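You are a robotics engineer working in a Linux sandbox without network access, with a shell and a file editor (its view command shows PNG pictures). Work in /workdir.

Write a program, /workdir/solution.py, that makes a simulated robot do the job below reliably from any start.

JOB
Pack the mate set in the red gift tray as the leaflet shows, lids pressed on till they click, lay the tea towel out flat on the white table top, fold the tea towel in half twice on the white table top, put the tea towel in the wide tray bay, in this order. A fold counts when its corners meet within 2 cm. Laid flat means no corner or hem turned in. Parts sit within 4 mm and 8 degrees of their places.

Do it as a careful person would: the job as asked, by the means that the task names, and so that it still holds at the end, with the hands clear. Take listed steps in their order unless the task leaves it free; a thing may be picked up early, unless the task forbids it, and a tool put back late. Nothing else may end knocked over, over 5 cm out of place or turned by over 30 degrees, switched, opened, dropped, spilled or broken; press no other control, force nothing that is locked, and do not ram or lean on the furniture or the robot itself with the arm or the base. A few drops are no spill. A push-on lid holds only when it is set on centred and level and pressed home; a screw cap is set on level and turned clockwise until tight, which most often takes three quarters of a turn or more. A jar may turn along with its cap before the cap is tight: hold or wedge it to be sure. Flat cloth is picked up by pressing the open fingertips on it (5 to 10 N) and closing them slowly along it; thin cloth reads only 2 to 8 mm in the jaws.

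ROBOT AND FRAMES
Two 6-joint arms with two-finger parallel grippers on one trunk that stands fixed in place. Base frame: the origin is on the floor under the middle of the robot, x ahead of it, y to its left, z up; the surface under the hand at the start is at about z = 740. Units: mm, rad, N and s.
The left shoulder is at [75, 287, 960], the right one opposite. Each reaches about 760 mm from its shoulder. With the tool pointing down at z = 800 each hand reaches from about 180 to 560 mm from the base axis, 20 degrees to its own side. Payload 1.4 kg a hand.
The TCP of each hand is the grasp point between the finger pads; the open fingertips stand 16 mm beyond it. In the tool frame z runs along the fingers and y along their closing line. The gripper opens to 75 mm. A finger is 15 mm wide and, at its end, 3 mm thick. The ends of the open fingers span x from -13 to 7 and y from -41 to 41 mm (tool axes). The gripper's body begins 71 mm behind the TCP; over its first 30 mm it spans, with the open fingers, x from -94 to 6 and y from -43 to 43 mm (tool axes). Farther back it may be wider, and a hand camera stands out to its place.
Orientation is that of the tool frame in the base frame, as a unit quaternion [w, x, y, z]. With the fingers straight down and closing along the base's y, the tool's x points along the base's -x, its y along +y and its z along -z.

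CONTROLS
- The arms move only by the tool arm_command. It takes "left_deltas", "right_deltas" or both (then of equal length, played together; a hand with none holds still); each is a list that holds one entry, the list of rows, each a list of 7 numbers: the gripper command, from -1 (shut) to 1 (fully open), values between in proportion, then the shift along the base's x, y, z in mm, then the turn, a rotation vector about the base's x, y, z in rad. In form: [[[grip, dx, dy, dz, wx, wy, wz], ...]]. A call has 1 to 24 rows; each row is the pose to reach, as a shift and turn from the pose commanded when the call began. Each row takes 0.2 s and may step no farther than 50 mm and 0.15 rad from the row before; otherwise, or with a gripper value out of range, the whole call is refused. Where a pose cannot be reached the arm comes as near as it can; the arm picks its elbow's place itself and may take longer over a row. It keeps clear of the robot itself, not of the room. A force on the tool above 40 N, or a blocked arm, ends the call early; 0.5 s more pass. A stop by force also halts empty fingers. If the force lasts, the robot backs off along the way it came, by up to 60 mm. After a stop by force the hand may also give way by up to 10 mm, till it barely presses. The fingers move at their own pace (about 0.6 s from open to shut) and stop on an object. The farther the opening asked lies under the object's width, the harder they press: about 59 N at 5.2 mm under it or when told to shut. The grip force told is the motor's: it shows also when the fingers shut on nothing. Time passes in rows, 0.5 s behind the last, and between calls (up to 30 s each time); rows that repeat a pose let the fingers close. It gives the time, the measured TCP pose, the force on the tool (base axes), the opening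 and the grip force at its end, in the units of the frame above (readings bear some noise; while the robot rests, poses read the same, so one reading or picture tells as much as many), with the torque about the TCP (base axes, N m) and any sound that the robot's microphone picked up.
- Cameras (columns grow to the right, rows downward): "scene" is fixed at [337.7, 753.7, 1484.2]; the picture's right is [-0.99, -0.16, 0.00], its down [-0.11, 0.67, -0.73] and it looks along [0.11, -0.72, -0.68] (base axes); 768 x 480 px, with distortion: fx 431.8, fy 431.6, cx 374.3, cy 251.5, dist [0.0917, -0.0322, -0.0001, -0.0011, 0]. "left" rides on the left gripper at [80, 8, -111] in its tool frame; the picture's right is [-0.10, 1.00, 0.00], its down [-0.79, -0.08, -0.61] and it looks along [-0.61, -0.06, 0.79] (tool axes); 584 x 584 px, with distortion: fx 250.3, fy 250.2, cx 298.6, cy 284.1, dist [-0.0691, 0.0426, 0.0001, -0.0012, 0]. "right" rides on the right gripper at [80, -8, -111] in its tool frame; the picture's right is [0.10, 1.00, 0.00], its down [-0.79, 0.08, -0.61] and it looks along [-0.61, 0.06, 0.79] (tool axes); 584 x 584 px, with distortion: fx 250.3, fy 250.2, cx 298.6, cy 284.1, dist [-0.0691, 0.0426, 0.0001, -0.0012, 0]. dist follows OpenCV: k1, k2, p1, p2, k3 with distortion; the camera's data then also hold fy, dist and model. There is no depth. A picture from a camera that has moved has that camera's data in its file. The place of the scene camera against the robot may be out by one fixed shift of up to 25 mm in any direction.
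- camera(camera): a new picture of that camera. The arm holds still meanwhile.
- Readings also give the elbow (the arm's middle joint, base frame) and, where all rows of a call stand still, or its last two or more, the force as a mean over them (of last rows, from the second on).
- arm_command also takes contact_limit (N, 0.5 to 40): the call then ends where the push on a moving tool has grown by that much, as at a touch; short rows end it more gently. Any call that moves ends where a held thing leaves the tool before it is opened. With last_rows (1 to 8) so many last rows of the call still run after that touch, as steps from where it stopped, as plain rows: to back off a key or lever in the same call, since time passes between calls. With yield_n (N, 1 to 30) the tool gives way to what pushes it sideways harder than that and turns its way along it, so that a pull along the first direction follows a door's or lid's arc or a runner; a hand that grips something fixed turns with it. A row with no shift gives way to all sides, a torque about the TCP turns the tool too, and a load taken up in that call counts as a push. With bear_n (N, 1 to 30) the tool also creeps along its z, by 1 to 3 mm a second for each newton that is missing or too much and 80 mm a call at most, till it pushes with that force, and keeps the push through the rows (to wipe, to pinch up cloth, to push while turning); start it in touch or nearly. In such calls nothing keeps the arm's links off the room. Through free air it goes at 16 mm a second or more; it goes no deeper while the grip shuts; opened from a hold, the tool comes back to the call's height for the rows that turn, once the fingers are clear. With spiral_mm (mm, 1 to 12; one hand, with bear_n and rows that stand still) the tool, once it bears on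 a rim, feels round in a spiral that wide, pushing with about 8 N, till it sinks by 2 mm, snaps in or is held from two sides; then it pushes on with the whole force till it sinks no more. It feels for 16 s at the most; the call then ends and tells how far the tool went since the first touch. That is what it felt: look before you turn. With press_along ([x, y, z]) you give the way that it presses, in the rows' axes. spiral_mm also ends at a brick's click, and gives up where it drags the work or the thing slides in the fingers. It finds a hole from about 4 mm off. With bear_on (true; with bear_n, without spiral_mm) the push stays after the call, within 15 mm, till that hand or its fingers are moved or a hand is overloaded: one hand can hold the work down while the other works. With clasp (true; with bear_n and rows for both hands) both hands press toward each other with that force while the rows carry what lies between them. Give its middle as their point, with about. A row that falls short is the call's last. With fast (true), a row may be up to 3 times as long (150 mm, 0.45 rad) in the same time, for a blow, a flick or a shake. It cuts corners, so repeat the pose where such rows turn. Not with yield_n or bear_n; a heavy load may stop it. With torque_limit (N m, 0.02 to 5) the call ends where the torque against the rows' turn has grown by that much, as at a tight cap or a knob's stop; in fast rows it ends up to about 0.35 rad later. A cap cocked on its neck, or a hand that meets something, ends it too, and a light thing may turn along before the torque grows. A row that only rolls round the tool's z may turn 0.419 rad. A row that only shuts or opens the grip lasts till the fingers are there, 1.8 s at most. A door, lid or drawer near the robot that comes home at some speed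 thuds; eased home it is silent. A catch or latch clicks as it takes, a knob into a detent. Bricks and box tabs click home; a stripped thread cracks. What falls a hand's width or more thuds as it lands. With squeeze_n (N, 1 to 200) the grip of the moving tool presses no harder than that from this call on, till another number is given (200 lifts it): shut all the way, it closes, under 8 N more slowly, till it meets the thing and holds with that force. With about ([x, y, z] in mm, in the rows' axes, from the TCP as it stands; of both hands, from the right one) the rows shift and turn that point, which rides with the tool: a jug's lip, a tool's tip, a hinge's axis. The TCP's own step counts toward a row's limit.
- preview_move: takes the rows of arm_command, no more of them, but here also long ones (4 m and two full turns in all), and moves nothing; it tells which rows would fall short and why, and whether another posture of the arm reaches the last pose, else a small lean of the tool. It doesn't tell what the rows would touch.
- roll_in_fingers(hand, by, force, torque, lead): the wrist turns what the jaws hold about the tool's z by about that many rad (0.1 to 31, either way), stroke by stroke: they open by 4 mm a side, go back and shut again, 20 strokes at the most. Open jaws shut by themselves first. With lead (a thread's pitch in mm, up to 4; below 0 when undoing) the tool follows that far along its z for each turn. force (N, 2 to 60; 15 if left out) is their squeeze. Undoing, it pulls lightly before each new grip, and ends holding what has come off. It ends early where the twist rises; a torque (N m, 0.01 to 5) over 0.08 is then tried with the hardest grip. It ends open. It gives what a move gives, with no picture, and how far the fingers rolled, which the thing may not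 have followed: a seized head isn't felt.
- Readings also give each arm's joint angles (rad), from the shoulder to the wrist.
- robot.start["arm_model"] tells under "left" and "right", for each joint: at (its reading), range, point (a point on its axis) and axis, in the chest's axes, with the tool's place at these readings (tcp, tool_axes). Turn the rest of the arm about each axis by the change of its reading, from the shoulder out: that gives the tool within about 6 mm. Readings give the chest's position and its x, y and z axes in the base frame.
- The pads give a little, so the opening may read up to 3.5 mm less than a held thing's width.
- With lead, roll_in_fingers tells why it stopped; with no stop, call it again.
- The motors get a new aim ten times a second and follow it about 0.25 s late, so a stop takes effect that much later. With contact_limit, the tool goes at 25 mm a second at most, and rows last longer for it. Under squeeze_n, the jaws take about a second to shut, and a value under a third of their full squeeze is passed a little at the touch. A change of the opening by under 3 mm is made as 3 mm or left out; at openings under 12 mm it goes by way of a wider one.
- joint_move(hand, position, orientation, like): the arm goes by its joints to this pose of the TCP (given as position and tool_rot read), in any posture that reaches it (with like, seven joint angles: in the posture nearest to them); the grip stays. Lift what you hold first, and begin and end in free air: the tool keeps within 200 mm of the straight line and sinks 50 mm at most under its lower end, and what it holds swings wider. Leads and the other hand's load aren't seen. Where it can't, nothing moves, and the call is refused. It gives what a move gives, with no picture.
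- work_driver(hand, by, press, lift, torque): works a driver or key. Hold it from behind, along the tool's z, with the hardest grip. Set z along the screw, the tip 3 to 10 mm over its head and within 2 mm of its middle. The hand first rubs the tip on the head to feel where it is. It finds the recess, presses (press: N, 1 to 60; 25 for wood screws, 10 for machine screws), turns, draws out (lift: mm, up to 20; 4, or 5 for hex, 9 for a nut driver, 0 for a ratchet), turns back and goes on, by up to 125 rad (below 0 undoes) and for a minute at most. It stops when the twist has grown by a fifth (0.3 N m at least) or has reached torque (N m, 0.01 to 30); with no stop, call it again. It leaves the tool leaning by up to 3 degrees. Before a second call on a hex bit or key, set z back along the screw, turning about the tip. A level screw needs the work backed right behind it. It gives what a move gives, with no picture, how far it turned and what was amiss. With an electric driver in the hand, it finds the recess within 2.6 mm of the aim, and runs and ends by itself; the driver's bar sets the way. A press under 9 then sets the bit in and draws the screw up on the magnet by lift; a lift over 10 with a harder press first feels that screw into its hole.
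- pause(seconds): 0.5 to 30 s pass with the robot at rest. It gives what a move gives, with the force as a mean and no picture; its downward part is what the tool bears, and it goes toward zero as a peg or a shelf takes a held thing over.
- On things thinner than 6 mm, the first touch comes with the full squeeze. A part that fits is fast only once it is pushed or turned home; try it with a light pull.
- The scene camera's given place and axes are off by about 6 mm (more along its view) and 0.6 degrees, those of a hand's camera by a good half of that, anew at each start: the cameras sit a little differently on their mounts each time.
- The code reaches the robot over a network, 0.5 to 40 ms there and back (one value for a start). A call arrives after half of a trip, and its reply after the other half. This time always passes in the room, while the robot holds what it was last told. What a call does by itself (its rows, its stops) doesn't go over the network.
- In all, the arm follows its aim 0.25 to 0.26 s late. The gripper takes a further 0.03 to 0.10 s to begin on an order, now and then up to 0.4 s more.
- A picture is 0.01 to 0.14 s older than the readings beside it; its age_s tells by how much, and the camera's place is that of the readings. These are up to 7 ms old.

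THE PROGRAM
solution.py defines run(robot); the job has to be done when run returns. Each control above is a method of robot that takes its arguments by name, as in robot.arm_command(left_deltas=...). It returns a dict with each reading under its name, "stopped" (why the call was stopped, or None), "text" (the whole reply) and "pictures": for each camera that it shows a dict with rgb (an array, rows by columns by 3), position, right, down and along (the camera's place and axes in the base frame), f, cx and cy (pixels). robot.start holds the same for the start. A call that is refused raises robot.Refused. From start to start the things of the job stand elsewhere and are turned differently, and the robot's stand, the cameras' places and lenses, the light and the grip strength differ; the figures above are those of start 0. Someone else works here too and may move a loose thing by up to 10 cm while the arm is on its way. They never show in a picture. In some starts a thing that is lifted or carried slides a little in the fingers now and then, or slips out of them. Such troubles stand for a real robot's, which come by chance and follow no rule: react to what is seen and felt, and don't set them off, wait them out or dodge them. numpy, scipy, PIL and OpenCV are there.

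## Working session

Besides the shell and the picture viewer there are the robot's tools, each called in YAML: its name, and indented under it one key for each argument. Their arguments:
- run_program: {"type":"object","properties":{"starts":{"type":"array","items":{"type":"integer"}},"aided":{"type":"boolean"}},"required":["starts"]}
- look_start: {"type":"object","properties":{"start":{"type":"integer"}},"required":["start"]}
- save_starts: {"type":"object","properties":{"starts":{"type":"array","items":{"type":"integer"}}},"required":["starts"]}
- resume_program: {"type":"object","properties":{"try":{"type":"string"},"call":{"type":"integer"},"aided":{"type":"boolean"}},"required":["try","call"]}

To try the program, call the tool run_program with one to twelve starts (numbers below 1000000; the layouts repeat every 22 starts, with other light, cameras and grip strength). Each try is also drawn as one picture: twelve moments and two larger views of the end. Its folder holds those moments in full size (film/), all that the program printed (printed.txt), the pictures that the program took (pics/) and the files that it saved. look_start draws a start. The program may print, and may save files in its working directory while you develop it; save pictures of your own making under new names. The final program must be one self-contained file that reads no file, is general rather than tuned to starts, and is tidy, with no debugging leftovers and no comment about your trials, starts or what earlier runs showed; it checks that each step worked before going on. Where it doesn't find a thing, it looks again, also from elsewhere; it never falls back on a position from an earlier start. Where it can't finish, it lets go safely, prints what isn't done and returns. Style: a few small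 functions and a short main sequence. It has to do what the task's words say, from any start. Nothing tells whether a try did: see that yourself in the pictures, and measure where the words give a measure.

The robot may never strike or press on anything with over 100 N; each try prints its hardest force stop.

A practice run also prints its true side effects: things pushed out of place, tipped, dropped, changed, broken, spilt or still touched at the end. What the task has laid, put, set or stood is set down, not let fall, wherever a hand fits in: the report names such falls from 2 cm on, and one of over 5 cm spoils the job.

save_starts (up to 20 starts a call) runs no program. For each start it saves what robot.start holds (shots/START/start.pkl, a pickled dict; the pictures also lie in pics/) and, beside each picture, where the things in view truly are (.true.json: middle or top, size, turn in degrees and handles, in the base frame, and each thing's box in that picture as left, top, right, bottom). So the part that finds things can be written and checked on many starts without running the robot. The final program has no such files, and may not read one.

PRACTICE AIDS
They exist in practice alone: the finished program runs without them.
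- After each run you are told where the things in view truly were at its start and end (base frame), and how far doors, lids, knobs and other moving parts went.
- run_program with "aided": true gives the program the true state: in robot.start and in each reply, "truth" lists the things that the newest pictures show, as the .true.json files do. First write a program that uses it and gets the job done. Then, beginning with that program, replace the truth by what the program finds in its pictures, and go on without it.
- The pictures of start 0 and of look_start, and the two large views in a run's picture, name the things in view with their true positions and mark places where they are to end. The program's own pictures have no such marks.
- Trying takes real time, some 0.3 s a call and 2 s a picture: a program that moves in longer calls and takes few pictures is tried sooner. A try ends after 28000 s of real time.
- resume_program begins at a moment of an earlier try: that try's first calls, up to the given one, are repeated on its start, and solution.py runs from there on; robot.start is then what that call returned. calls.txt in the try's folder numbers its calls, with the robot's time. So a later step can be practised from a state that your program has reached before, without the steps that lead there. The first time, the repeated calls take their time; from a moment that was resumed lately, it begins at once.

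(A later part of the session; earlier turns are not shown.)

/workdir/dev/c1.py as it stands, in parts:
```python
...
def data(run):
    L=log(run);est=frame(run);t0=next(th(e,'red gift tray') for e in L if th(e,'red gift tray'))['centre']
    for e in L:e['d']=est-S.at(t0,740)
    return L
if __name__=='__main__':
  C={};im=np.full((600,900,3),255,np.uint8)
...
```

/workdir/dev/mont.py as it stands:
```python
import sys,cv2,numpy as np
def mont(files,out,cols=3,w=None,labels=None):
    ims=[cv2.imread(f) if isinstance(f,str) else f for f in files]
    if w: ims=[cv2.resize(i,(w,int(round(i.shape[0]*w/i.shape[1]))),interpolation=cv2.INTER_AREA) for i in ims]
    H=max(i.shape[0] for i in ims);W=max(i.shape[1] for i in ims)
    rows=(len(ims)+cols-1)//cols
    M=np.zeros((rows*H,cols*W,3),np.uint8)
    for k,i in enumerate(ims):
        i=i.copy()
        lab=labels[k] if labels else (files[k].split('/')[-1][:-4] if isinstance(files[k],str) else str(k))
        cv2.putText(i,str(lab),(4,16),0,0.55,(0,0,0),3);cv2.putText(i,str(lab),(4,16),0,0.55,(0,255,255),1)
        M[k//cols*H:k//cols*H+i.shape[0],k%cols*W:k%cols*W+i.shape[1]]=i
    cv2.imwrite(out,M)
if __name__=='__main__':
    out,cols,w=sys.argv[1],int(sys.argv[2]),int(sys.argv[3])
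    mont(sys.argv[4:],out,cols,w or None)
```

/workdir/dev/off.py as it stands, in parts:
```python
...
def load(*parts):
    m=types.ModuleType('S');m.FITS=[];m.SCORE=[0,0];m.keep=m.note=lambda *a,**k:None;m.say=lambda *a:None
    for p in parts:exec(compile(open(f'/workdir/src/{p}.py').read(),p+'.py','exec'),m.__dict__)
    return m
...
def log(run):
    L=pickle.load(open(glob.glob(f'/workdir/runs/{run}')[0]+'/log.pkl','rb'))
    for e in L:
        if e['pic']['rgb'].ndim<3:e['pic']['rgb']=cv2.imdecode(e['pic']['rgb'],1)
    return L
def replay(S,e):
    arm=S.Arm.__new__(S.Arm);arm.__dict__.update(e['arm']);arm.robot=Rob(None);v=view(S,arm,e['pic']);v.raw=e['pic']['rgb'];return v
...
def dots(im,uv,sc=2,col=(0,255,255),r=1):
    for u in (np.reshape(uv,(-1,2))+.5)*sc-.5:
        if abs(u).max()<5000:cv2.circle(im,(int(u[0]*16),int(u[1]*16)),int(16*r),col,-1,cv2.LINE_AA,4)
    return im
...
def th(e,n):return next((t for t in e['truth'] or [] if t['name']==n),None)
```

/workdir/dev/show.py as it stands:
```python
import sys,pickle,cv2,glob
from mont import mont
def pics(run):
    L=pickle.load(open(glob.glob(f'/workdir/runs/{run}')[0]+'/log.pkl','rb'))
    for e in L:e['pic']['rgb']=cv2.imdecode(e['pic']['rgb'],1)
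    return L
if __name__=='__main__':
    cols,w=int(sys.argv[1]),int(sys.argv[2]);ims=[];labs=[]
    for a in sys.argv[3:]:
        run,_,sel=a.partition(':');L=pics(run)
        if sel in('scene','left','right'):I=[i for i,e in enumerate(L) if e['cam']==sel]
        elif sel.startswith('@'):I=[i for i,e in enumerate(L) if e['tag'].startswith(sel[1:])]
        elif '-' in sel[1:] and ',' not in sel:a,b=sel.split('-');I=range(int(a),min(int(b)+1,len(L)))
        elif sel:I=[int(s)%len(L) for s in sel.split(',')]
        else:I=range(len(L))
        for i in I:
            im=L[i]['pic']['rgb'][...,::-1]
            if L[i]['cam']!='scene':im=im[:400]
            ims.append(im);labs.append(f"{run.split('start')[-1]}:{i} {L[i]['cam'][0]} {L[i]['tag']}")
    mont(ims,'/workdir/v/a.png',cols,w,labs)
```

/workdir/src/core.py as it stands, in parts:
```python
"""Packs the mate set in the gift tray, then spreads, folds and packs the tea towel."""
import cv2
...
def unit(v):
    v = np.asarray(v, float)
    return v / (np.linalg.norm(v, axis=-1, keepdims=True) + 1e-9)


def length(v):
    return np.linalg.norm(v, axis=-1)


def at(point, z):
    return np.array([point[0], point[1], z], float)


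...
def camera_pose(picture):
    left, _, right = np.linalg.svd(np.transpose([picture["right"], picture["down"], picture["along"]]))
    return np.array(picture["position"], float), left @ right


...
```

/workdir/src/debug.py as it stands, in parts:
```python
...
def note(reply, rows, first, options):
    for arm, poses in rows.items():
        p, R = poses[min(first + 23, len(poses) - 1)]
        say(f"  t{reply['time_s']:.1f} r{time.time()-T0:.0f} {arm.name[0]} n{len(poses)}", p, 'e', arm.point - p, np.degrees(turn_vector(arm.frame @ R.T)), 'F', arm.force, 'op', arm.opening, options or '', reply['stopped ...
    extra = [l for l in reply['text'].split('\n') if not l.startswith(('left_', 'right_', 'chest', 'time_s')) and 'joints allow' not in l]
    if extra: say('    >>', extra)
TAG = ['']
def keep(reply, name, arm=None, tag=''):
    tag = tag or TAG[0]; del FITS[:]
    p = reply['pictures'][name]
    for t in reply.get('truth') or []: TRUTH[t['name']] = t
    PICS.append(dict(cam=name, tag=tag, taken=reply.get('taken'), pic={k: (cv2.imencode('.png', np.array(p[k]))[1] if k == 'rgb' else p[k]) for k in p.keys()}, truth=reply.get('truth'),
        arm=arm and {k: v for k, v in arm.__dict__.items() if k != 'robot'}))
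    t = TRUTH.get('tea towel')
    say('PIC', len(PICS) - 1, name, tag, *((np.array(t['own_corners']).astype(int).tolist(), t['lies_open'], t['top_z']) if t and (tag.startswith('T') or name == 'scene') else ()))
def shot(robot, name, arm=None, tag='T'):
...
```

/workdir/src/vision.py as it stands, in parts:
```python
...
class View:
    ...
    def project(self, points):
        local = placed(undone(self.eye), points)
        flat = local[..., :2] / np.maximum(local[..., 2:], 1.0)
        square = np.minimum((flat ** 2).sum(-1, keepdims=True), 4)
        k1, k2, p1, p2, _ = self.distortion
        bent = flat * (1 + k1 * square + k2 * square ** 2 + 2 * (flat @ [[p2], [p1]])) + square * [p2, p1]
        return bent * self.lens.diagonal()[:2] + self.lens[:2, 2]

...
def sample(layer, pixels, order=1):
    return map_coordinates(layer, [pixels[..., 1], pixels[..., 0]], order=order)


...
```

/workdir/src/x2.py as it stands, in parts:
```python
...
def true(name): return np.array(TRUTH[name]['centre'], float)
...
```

```bash
cd /workdir; cat > dev/sc.py <<'E'
"""sc.py cols width run:tagsubstr,... : crops of scene pictures round the work area"""
from off import *
S=load('core','vision')
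cols,w=int(sys.argv[1]),int(sys.argv[2]);ims=[];labs=[]
for a in sys.argv[3:]:
    run,_,sel=a.partition(':')
    for i,e in enumerate(log(run)):
        if e['cam']!='scene' or (sel and not any(s in e['tag'] for s in sel.split(','))):continue
        p=e['pic'];P,R=S.camera_pose(p);K=np.array([[p['f'],0,p['cx']],[0,p['fy'],p['cy']],[0,0,1]])
        X=np.array([[x,y,z] for x,y,z in((150,-200,740),(620,-200,740),(150,480,740),(620,480,740),(420,100,1050))],float)
        uv=cv2.projectPoints((X-P)@R,np.zeros(3),np.zeros(3),K,np.array(p['dist']))[0][:,0];lo,hi=np.maximum(uv.min(0),0),np.minimum(uv.max(0),p['rgb'].shape[1::-1]);c=(lo+hi)/2;r=max(hi-lo)/2
        ims.append(cv2.resize(cv2.getRectSubPix(p['rgb'][...,::-1].copy(),(int(2*r),int(2*r)),tuple(map(float,c))),(w,w),interpolation=cv2.INTER_CUBIC));labs.append(f"{run.split('start')[-1]}:{i} {e['tag']}")
mont(ims,'../v/a.png',cols,None,labs)
E
for s in 0 3 7 6; do echo S$s; grep -E "PIC.*scene|variant|>>" runs/012_start$s/log.txt | cut -c1-140; grep -E " n21 " runs/012_start$s/log.txt | sed 's/.*op //' | tr -d '\n'; done; cd dev; python3 sc.py 7 280 012_start0 012_start7
```

```text
S0
PIC 10 scene start [[357, 121, 741], [512, 183, 741], [450, 93, 749], [258, 61, 741]] 0.17 822.0
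PIC 12 scene drag [[360, 88, 741], [445, 196, 741], [469, -21, 741], [312, -152, 760]] 0.27 822.0
PIC 14 scene diag up [[430, 7, 815], [418, 377, 1075], [327, 131, 858], [424, -139, 1028]] 0.27 1093.0
PIC 15 scene diag down [[558, 8, 741], [307, 387, 776], [486, 129, 742], [348, -149, 756]] 0.46 791.0
PIC 17 scene tips [[557, 18, 741], [309, 395, 775], [490, 142, 742], [329, -114, 757]] 0.54 776.0
PIC 19 scene edge up [[409, -104, 1116], [417, 327, 1132], [403, 337, 788], [386, -124, 778]] 0.07 1132.0
PIC 20 scene edge down [[279, -110, 749], [278, 319, 764], [504, 309, 743], [546, -123, 741]] 0.74 775.0
PIC 23 scene flat [[253, -118, 756], [258, 331, 748], [504, 309, 742], [546, -123, 741]] 0.8 775.0
variant 0
PIC 26 scene fold1 held [[538, -123, 746], [498, 295, 757], [504, 309, 744], [551, -124, 741]] 0.44 784.0
PIC 30 scene fold1 [[523, -126, 749], [527, 281, 743], [504, 309, 743], [550, -124, 741]] 0.44 773.0
PIC 32 scene fold2 held [[509, -123, 758], [500, -103, 747], [457, 107, 762], [549, -122, 741]] 0.26 778.0
PIC 35 scene fold2 [[510, -123, 758], [500, -102, 747], [458, 108, 761], [549, -122, 741]] 0.26 781.0
PIC 37 scene carry [[498, -62, 796], [465, -65, 781], [446, -42, 1007], [513, -16, 765]] 0.1 1036.0
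PIC 38 scene bay held [[477, -289, 767], [481, -331, 761], [272, -303, 765], [446, -278, 746]] 0.19 803.0
PIC 40 scene bay [[477, -289, 766], [482, -330, 761], [242, -295, 749], [446, -278, 746]] 0.2 803.0
3.1  1.7  1.7  3.1  1.7  2.4  2.4  2.0  3.7  S3
PIC 10 scene start [[335, 73, 741], [496, 90, 741], [413, 27, 782], [222, 47, 741]] 0.17 825.0
PIC 12 scene drag [[346, 52, 741], [490, 100, 741], [467, -18, 741], [326, -131, 765]] 0.26 825.0
PIC 14 scene diag up [[383, -110, 783], [499, 61, 760], [467, -190, 750], [411, -128, 1030]] 0.19 1084.0
PIC 15 scene diag down [[442, -128, 749], [497, 76, 741], [461, -183, 741], [273, -164, 741]] 0.28 807.0
PIC 17 scene tips [[442, -127, 750], [497, 76, 741], [461, -183, 741], [273, -165, 744]] 0.29 806.0
PIC 19 scene edge up [[467, -116, 855], [484, -31, 948], [471, -125, 910], [438, -97, 838]] 0.1 1167.0
PIC 20 scene edge down [[503, -82, 741], [441, -11, 741], [439, -154, 741], [473, -127, 750]] 0.22 792.0
PIC 23 scene flat [[503, -82, 741], [441, -11, 741], [441, -153, 741], [473, -127, 749]] 0.22 792.0
variant 0
    >> ['left hand out of reach, approached as far as the arm can: row 24 (row 24: the arm would meet the other arm; short by 30.0 mm and 0.
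    >> ['left hand out of reach, approached as far as the arm can: row 1 (row 1: the arm would meet the other arm; short by 39.0 mm and 0.0 
    >> ['left hand out of reach, approached as far as the arm can: row 1 (row 1: the arm would meet the other arm; short by 42.0 mm and 0.0 
    >> ['left hand out of reach, approached as far as the arm can: row 9 (row 9: the arm would meet the other arm; short by 23.0 mm and 0.05
    >> ['left hand out of reach, approached as far as the arm can: row 1 (row 1: the arm would meet the other arm; short by 11.0 mm and 0.0 
PIC 26 scene fold1 held [[503, -82, 741], [441, -11, 741], [441, -153, 741], [473, -127, 749]] 0.22 792.0
    >> ['stops so far: 2']
    >> ['stops so far: 2']
    >> ['stops so far: 2']
PIC 30 scene fold1 [[503, -82, 741], [441, -11, 741], [441, -153, 741], [473, -127, 749]] 0.22 792.0
    >> ['stops so far: 2']
    >> ['stops so far: 2']
    >> ['stops so far: 2']
    >> ['stops so far: 2']
    >> ['stops so far: 2']
PIC 32 scene fold2 held [[502, -123, 741], [410, -86, 770], [470, -118, 741], [492, -82, 748]] 0.15 819.0
    >> ['stops so far: 2']
    >> ['stops so far: 2']
    >> ['stops so far: 2']
PIC 35 scene fold2 [[501, -125, 741], [419, -67, 772], [470, -118, 741], [492, -81, 749]] 0.16 816.0
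    >> ['stops so far: 2']
    >> ['stops so far: 2']
    >> ['stops so far: 2']
    >> ['stops so far: 2']
PIC 37 scene carry [[410, -186, 901], [363, -185, 1034], [384, -207, 920], [364, -123, 877]] 0.1 1050.0
3.8  0.0  1.7  36.0  36.2  2.9  11.3  S7
PIC 10 scene start [[368, 174, 741], [525, 175, 741], [434, 114, 749], [222, 211, 742]] 0.19 820.0
PIC 12 scene drag [[360, 140, 741], [507, 190, 741], [479, 62, 741], [307, -51, 791]] 0.27 824.0
PIC 14 scene diag up [[385, 28, 789], [479, 166, 741], [507, 4, 741], [408, -42, 1050]] 0.19 1074.0
PIC 15 scene diag down [[377, 3, 741], [480, 160, 741], [507, 5, 741], [239, -55, 755]] 0.29 806.0
PIC 17 scene tips [[377, 3, 741], [480, 160, 741], [507, 5, 741], [222, -43, 743]] 0.3 805.0
PIC 19 scene edge up [[429, 25, 1003], [479, 121, 741], [504, 3, 741], [360, -6, 968]] 0.13 1145.0
PIC 20 scene edge down [[314, -18, 741], [480, 118, 741], [488, 11, 741], [332, -34, 741]] 0.28 790.0
PIC 23 scene flat [[316, -16, 741], [480, 118, 741], [488, 11, 741], [332, -35, 741]] 0.28 791.0
variant 0
    >> ['left hand out of reach, approached as far as the arm can: row 20 (row 20: the arm would meet the other arm; short by 5.0 mm and 0.0
    >> ['left hand out of reach, approached as far as the arm can: row 1 (row 1: the arm would meet the other arm; short by 42.0 mm and 0.01
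    >> ['left hand out of reach, approached as far as the arm can: row 1 (row 1: the arm would meet the other arm; short by 33.0 mm and 0.0 
    >> ['left hand out of reach, approached as far as the arm can: row 1 (row 1: the arm would meet the other arm; short by 40.0 mm and 0.0 
    >> ['left hand out of reach, approached as far as the arm can: row 1 (row 1: the arm would meet the other arm; short by 40.0 mm and 0.0 
    >> ['left hand out of reach, approached as far as the arm can: row 1 (row 1: the arm would meet the other arm; short by 39.0 mm and 0.0 
    >> ['left hand out of reach, approached as far as the arm can: row 1 (row 1: the arm would meet the other arm; short by 19.0 mm and 0.01
    >> ['left hand out of reach, approached as far as the arm can: row 1 (row 1: the arm would meet the other arm; short by 40.0 mm and 0.01
PIC 26 scene fold1 held [[316, -16, 741], [480, 118, 741], [488, 11, 741], [332, -35, 741]] 0.28 791.0
    >> ['stops so far: 2']
    >> ['left hand out of reach, approached as far as the arm can: row 2 (row 2: the arm would meet the other arm; short by 10.0 mm and 0.01
    >> ['stops so far: 2']
    >> ['right hand out of reach, approached as far as the arm can: row 1 (row 1: the arm would meet the other arm; short by 3.0 mm and 0.12
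    >> ['stops so far: 2']
PIC 30 scene fold1 [[316, -16, 741], [480, 118, 741], [488, 11, 741], [332, -35, 741]] 0.28 791.0
    >> ['stops so far: 2']
    >> ['stops so far: 2']
    >> ['stops so far: 2']
    >> ['stops so far: 2']
PIC 32 scene fold2 held [[309, -11, 741], [482, 118, 741], [485, 11, 741], [330, -36, 741]] 0.28 790.0
    >> ['stops so far: 2']
    >> ['stops so far: 2']
    >> ['stops so far: 2']
PIC 35 scene fold2 [[309, -8, 741], [484, 118, 741], [485, 11, 741], [322, -36, 741]] 0.28 789.0
    >> ['stops so far: 2']
    >> ['stops so far: 2']
    >> ['stops so far: 2']
    >> ['stops so far: 2']
PIC 37 scene carry [[380, -64, 741], [455, 61, 741], [479, -46, 741], [424, -157, 948]] 0.15 1036.0
    >> ['stops so far: 2']
    >> ['stops so far: 2']
PIC 38 scene bay held [[338, -61, 771], [485, -12, 741], [495, -132, 757], [284, -224, 773]] 0.24 809.0
    >> ['stops so far: 2']
    >> ['stops so far: 2']
    >> ['stops so far: 2']
PIC 40 scene bay [[337, -61, 773], [485, -12, 741], [498, -138, 755], [290, -227, 771]] 0.25 809.0
35.9  2.7  0.0  1.9  35.9  stopped in row 1 (left hand): the arm was blocked (arm near the other arm); the commanded pose is now the measured one35.9  stopped in row 1 (left hand): the arm was blocked (arm near the other arm); the commanded pose is now the measured one44.3  0.0  7.8  S6
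PIC 10 scene start [[392, 166, 741], [545, 198, 741], [468, 118, 756], [273, 133, 741]] 0.18 819.0
PIC 12 scene drag [[375, 93, 741], [491, 162, 741], [483, -12, 741], [297, -101, 773]] 0.25 817.0
PIC 14 scene diag up [[421, 49, 822], [431, 432, 1081], [386, 181, 877], [389, -80, 1041]] 0.2 1083.0
PIC 15 scene diag down [[470, 30, 741], [255, 434, 775], [411, 172, 743], [232, -101, 750]] 0.38 784.0
PIC 17 scene tips [[459, 37, 741], [258, 449, 773], [413, 187, 745], [247, -53, 744]] 0.48 787.0
PIC 19 scene edge up [[528, 220, 741], [421, 373, 1141], [465, 326, 829], [314, 209, 749]] 0.26 1141.0
PIC 20 scene edge down [[552, 182, 741], [237, 376, 769], [514, 301, 762], [373, 299, 746]] 0.32 788.0
PIC 23 scene flat [[552, 182, 741], [229, 379, 745], [518, 297, 754], [374, 298, 744]] 0.33 787.0
variant 1
PIC 26 scene fold1 held [[554, 182, 741], [490, 295, 756], [518, 294, 744], [384, 295, 750]] 0.3 800.0
PIC 30 scene fold1 [[554, 182, 741], [544, 304, 764], [518, 294, 744], [384, 295, 749]] 0.31 791.0
PIC 32 scene fold2 held [[552, 179, 741], [476, 275, 753], [496, 263, 744], [367, 282, 742]] 0.27 792.0
PIC 35 scene fold2 [[552, 179, 741], [476, 269, 757], [496, 263, 743], [370, 283, 744]] 0.27 792.0
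    p = (p + g) / 2 - (10, 22)[variant] * ey; FR = upright(R, [p], heading(ex))
4.2  1.8  0.0  2.6  0.0  2.6  0.0  1.9  
```

View /workdir/v/a.png

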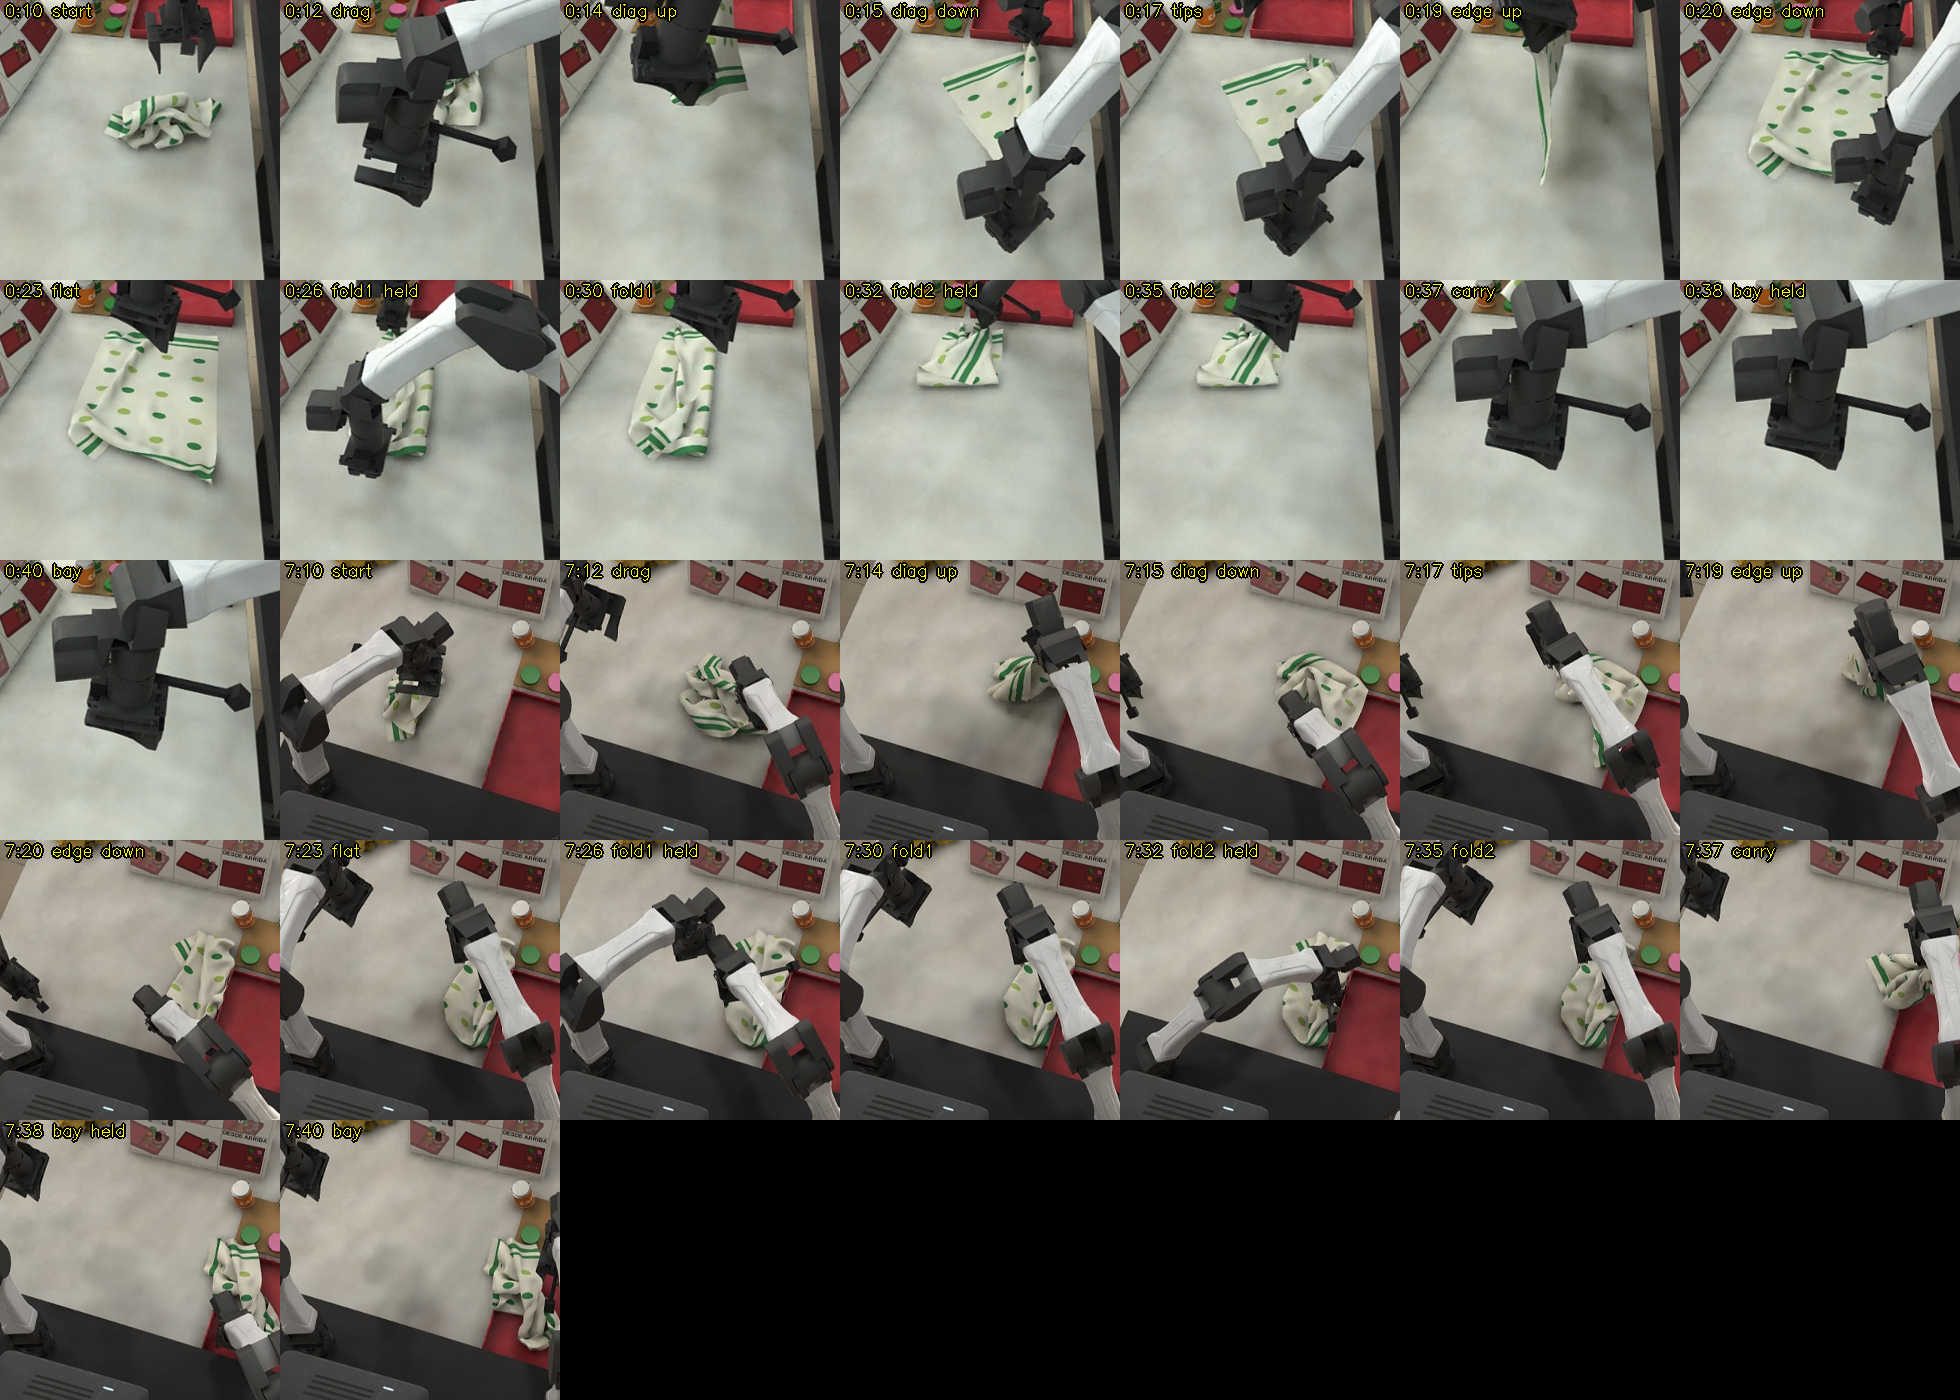

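```bash
cd /workdir/dev; python3 - <<'E'
import json,glob,numpy as np
for s in range(22):
    T={}
    for f in glob.glob(f'../shots/{s}/pics/*.true.json'):
        j=json.load(open(f))
        for t in (j if isinstance(j,list) else j.get('things',j.get('truth'))):T[t['name']]=t
    l=T.get('mate set leaflet');tb=T['white table top'];tb=tb.get('top',tb.get('centre'))
    if l:
        a=np.radians(l['yaw']);u=np.array([np.cos(a),np.sin(a)]);n=np.array([-u[1],u[0]]);n*=np.sign(n[0]);c=np.array(l['centre'][:2])
        print(s,int(tb[0]-395),int(tb[1]),*[(c-n*l['size'][1]/2+k*u*l['size'][0]/2).astype(int) for k in(1,-1)],end=' | ')
    else:print(s,int(tb[0]-395),int(tb[1]),'?',end=' | ')
E
sed -i "s/if extra: say('    >>', extra)/extra = [l[:110] for l in extra if 'stops so far' not in l]\n    if extra: say('    >>', extra)/" ../src/debug.py
python3 show.py 5 390 '012_start0:@T pinched' '012_start0:@T fold1' 012_start3:11,13 012_start7:11,13 012_start6:16,18
```

```text
0 175 -90 ? | 1 125 -40 ? | 2 125 -40 [669 -54] [611 361] | 3 125 -90 ? | 4 125 10 [654 -27] [552 380] | 5 125 -40 ? | 6 125 -40 ? | 7 125 10 ? | 8 125 -90 ? | 9 125 -40 ? | 10 125 -90 [548 -88] [650 319] | 11 125 10 ? | 12 125 -90 ? | 13 125 -90 ? | 14 125 -90 [ 650 -122] [613 295] | 15 125 -90 ? | 16 125 -90 ? | 17 125 -90 ? | 18 125 -90 ? | 19 125 -90 ? | 20 125 -90 ? | 21 125 -90 ? | 
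```

View /workdir/v/a.png

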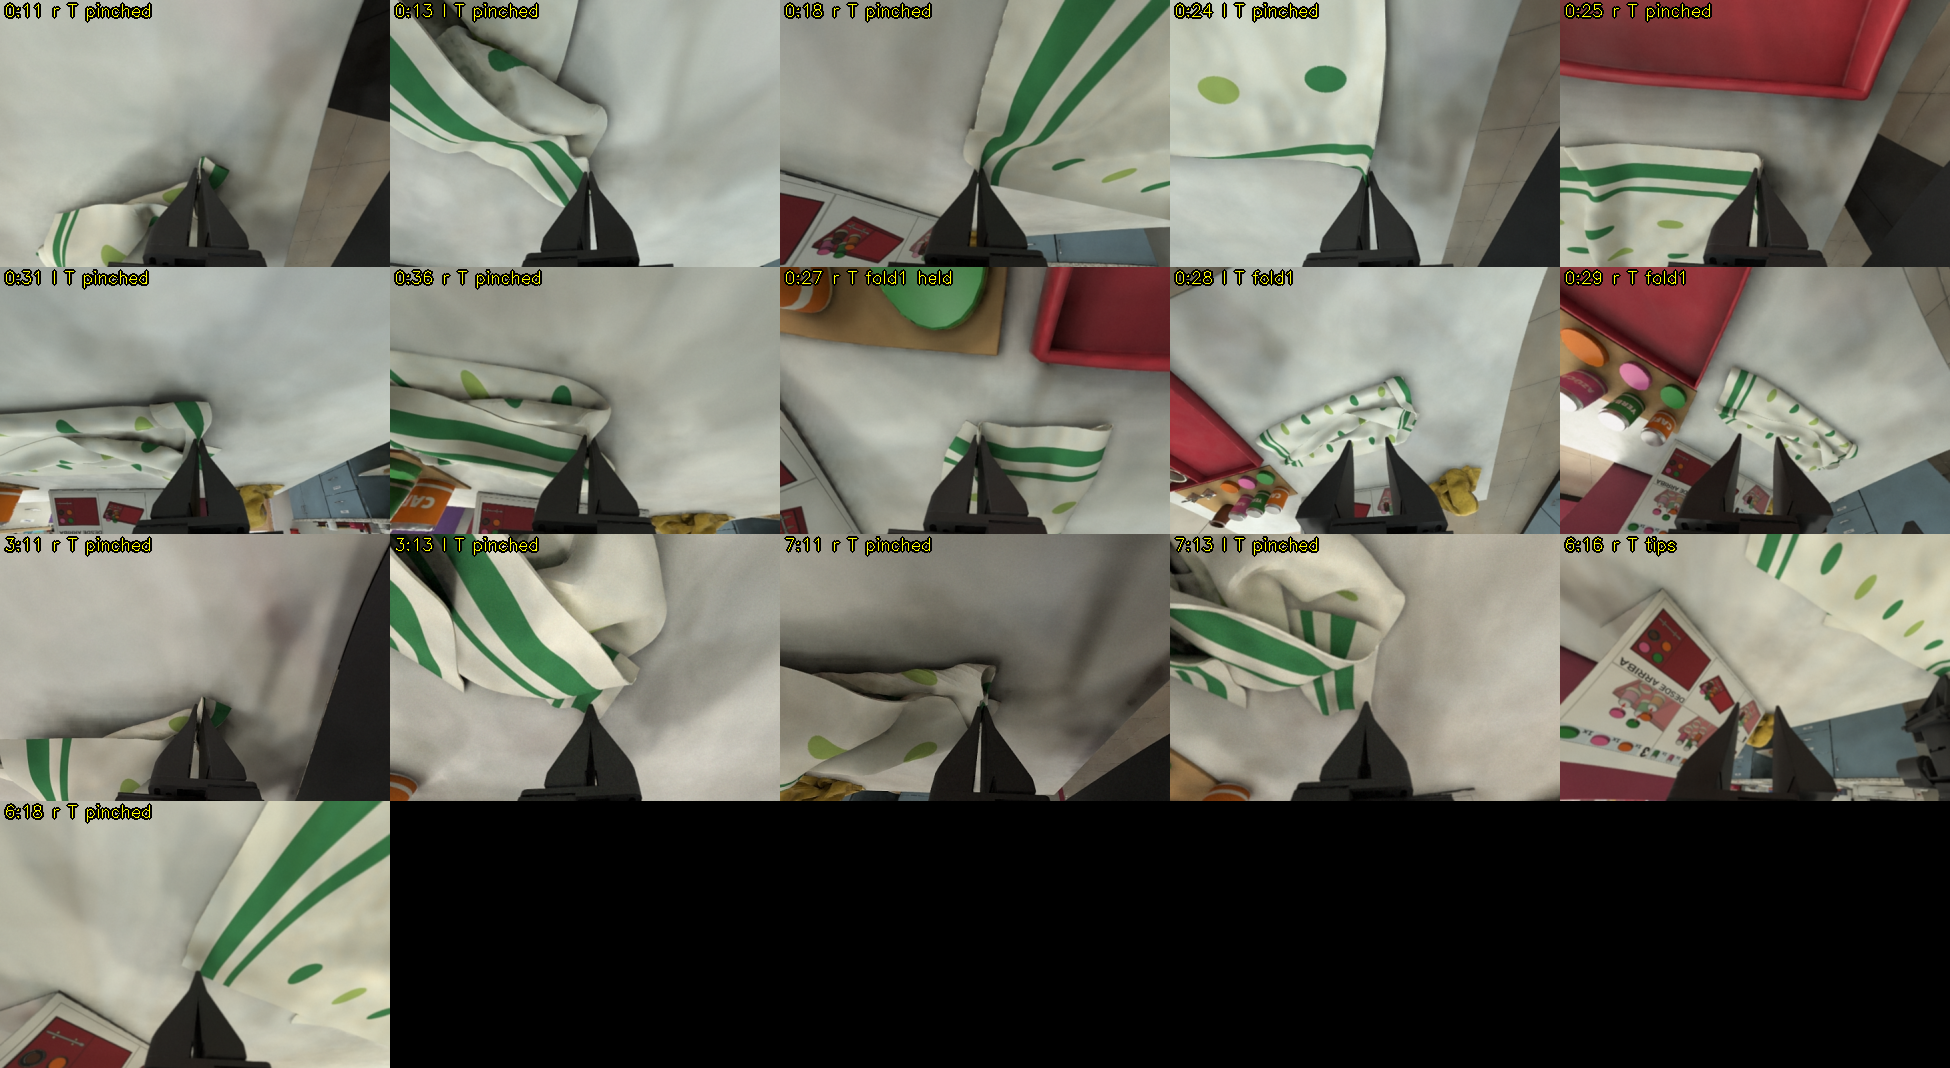

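```bash
cd /workdir/dev; cat > r1.py <<'E'
from c1 import *
S=load('core','vision','tray')
ims=[];labs=[]
def rect(v,c,r,px=1.,z=742):
    st=np.arange(-r,r,px);g=np.stack(np.meshgrid(-st,-st,[0],indexing='ij'),-1)[:,:,0]+S.at(c,z);uv=v.project(g).astype(np.float32)
    f=lambda l:cv2.remap(np.float32(l),uv[...,0],uv[...,1],cv2.INTER_LINEAR)
    return f(v.rgb),f(v.free),f,lambda p:((c[:2]+r-np.array(p)[...,:2])/px)[...,::-1]
if __name__=='__main__':
  for run,i in(('012_start0',8),('012_start3',8),('012_start7',9),('012_start6',9),('012_start0',21),('012_start0',16),('012_start6',21),('012_start0',34)):
    e=data(run)[i];v=replay(S,e);t=th(e,'tea towel');c=t['centre']+e['d']
    rgb,free,f,to=rect(v,c,200 if i<10 else 300,1 if i<10 else 1.5)
    im=np.uint8(np.clip(rgb[...,::-1]*190,0,255)).copy();dots(im,to(np.array(t['own_corners'])+e['d']),1,(0,0,255),2);ims.append(im)
    y=f(cv2.GaussianBlur(v.g-v.b,(0,0),1.2));y2=f(cv2.GaussianBlur(v.r-v.b,(0,0),1.2))
    ims.append(np.uint8(np.clip(np.dstack([y*0+100,y*1200+100,y2*1200+100]),0,255)*free[...,None]))
  mont(ims,'../v/a.png',4,400)
E
python3 r1.py
```

```text
(no output)
```

View /workdir/v/a.png

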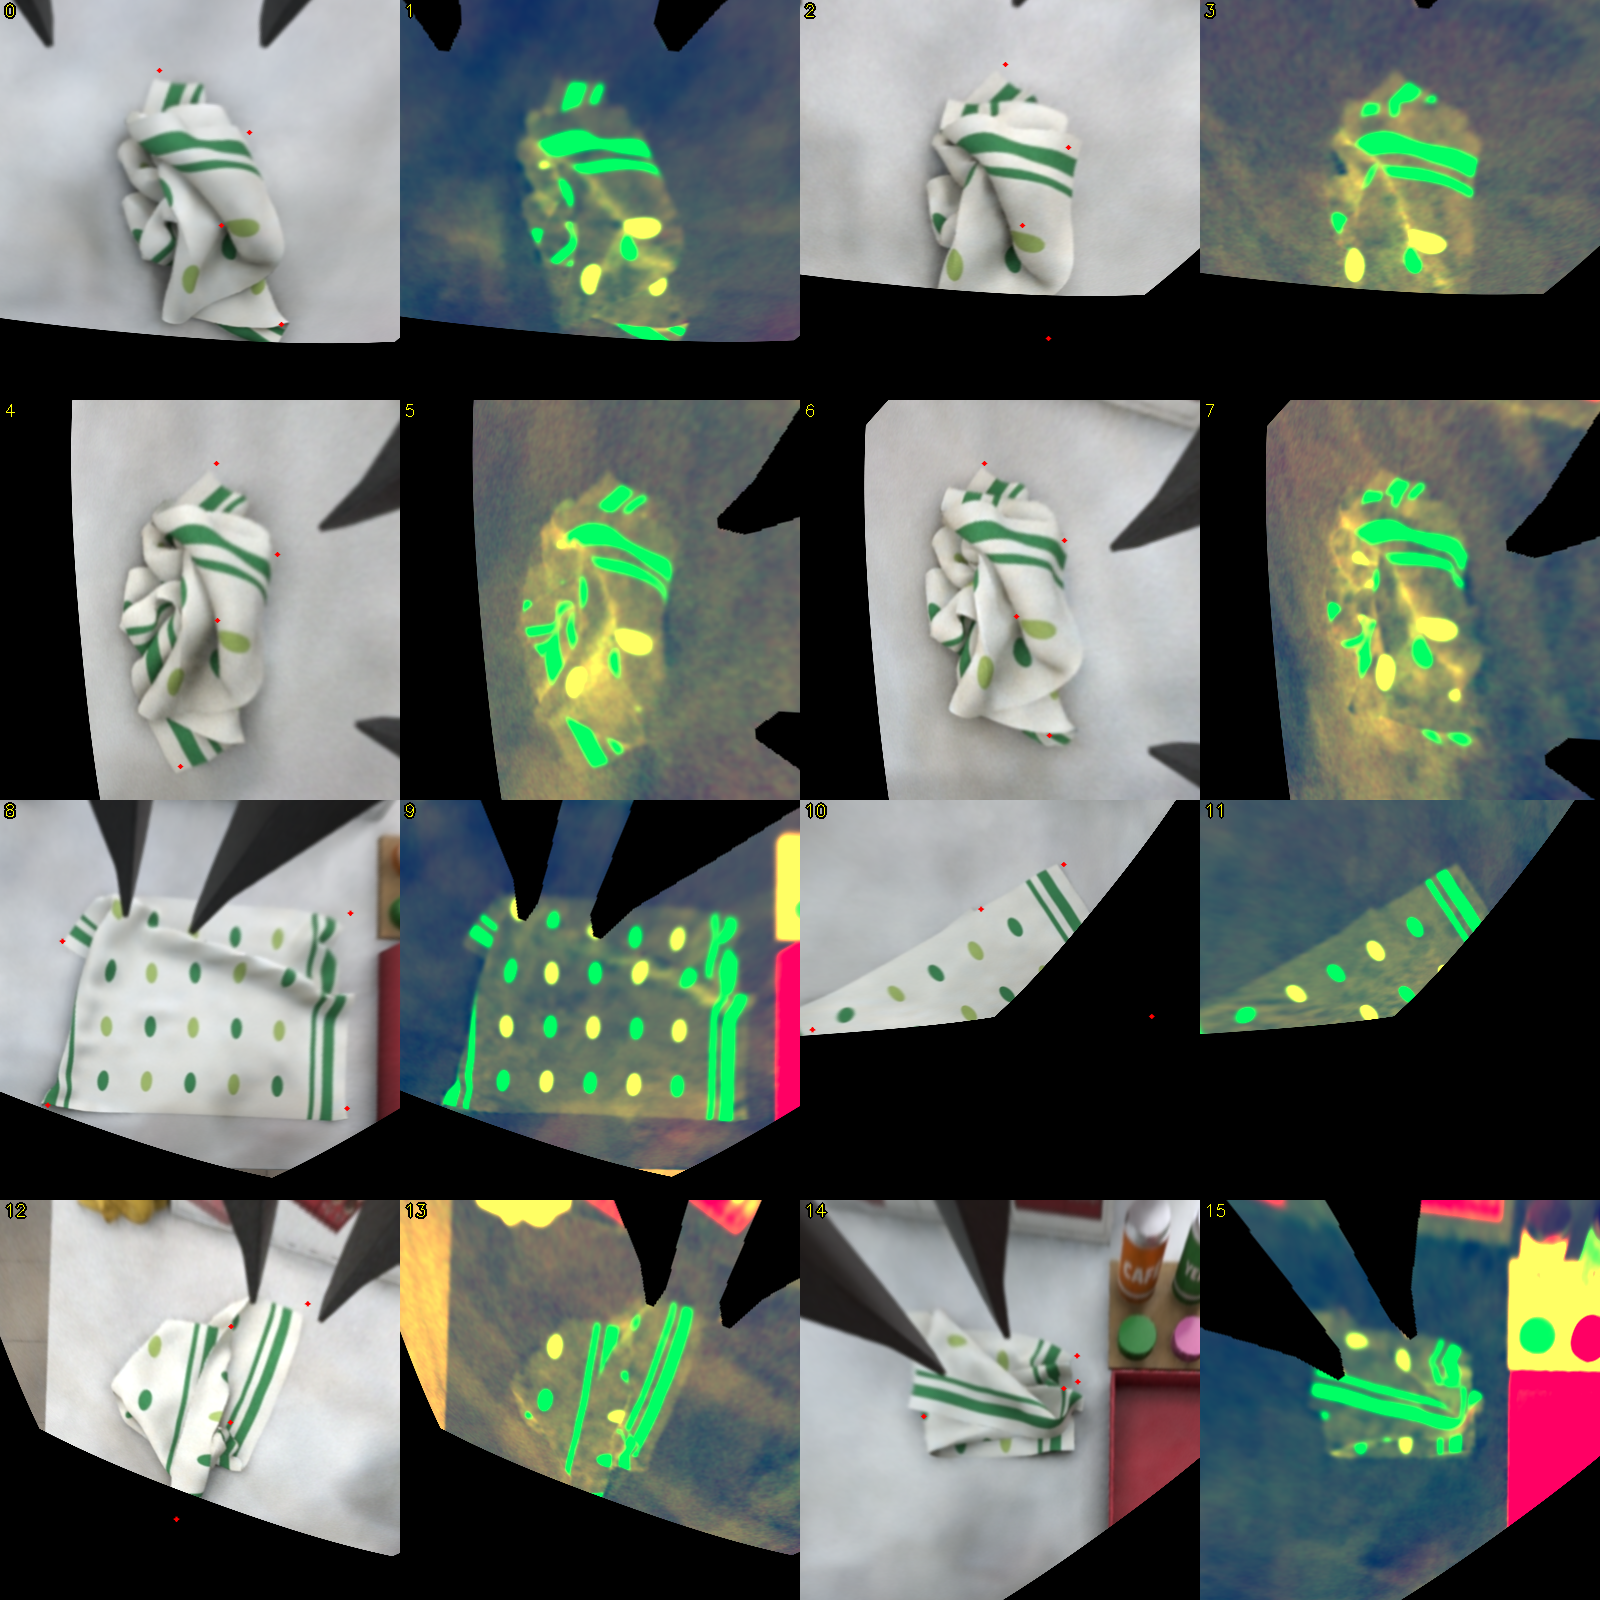

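```bash
cd /workdir/dev; cat > r2.py <<'E'
from r1 import *
np.set_printoptions(precision=1)
for run,i in(('012_start0',21),('012_start0',22),('012_start0',16)):
    e=data(run)[i];v=replay(S,e);c=np.array([400,120,742.])
    rgb,free,f,to=rect(v,c,330,.5);m=np.uint8((f(v.g-v.b)>.32)&(f(v.g-v.r)>0)&(free>.5))
    n,lab,st,ce=cv2.connectedComponentsWithStats(m);D=[]
    for k in range(1,n):
        P=c[:2]+330-.5*np.argwhere(lab==k);w,V=np.linalg.eigh(np.cov(P.T)) if len(P)>800 else (0,0)
        if 800<len(P)<2600:D.append((*P.mean(0),*(4*np.sqrt(w)),len(P)/4))
    D=np.array(D);print(np.median(D[:,2:],0));d=S.length(D[:,None,:2]-D[:,:2]);print(np.median(d[(d>55)&(d<73)]),np.median(d[(d>78)&(d<95)]))
    if i<22:
        a=D[D[:,:2]@([1,1] if i==21 else [-1,1.5])==(D[:,:2]@([1,1] if i==21 else [-1,1.5])).min()][0,:2];dd=S.length(D[:,:2]-a);b=D[(dd>55)&(dd<73)][0,:2];u=S.unit(S.at(a-b,0));w=np.cross(S.UP,u)
        w*=np.sign(w[0])*(-1 if i==21 else 1);t=np.arange(0,120,.5)[:,None];a=S.at(a,742)
        pr=lambda P:S.sample(v.g-v.b,v.project(P))>.32
        print('stripes from dot',t[1:][np.diff(pr(a+t*u))].ravel(),'end',t[1:][np.diff(pr(a+71*u+t*w))].ravel())
        br=S.sample(v.g,v.project(a+t*u));print('edge',t[170:,0][np.abs(np.gradient(br))[170:].argmax()])
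E
python3 r2.py
```

```text
[ 13.1  27.5 283.4]
65.22948550966584 83.16077614224808
stripes from dot [ 6.5 51.5 52.5 70.  81. ] end [47.]
edge 85.0
[ 13.2  27.8 280.4]
67.10431932960866 85.08262741502347
[ 14.4  27.  317.2]
67.73706699633792 82.22786985863436Traceback (most recent call last):
  File "/workdir/dev/r2.py", line 12, in <module>
    a=D[D[:,:2]@([1,1] if i==21 else [-1,1.5])==(D[:,:2]@([1,1] if i==21 else [-1,1.5])).min()][0,:2];dd=S.length(D[:,:2]-a);b=D[(dd>55)&(dd<73)][0,:2];u=S.unit(S.at(a-b,0));w=np.cross(S.UP,u)
                                                                                                                               ~~~~~~~~~~~~~~~~~~^^^^^^
IndexError: index 0 is out of bounds for axis 0 with size 0
```

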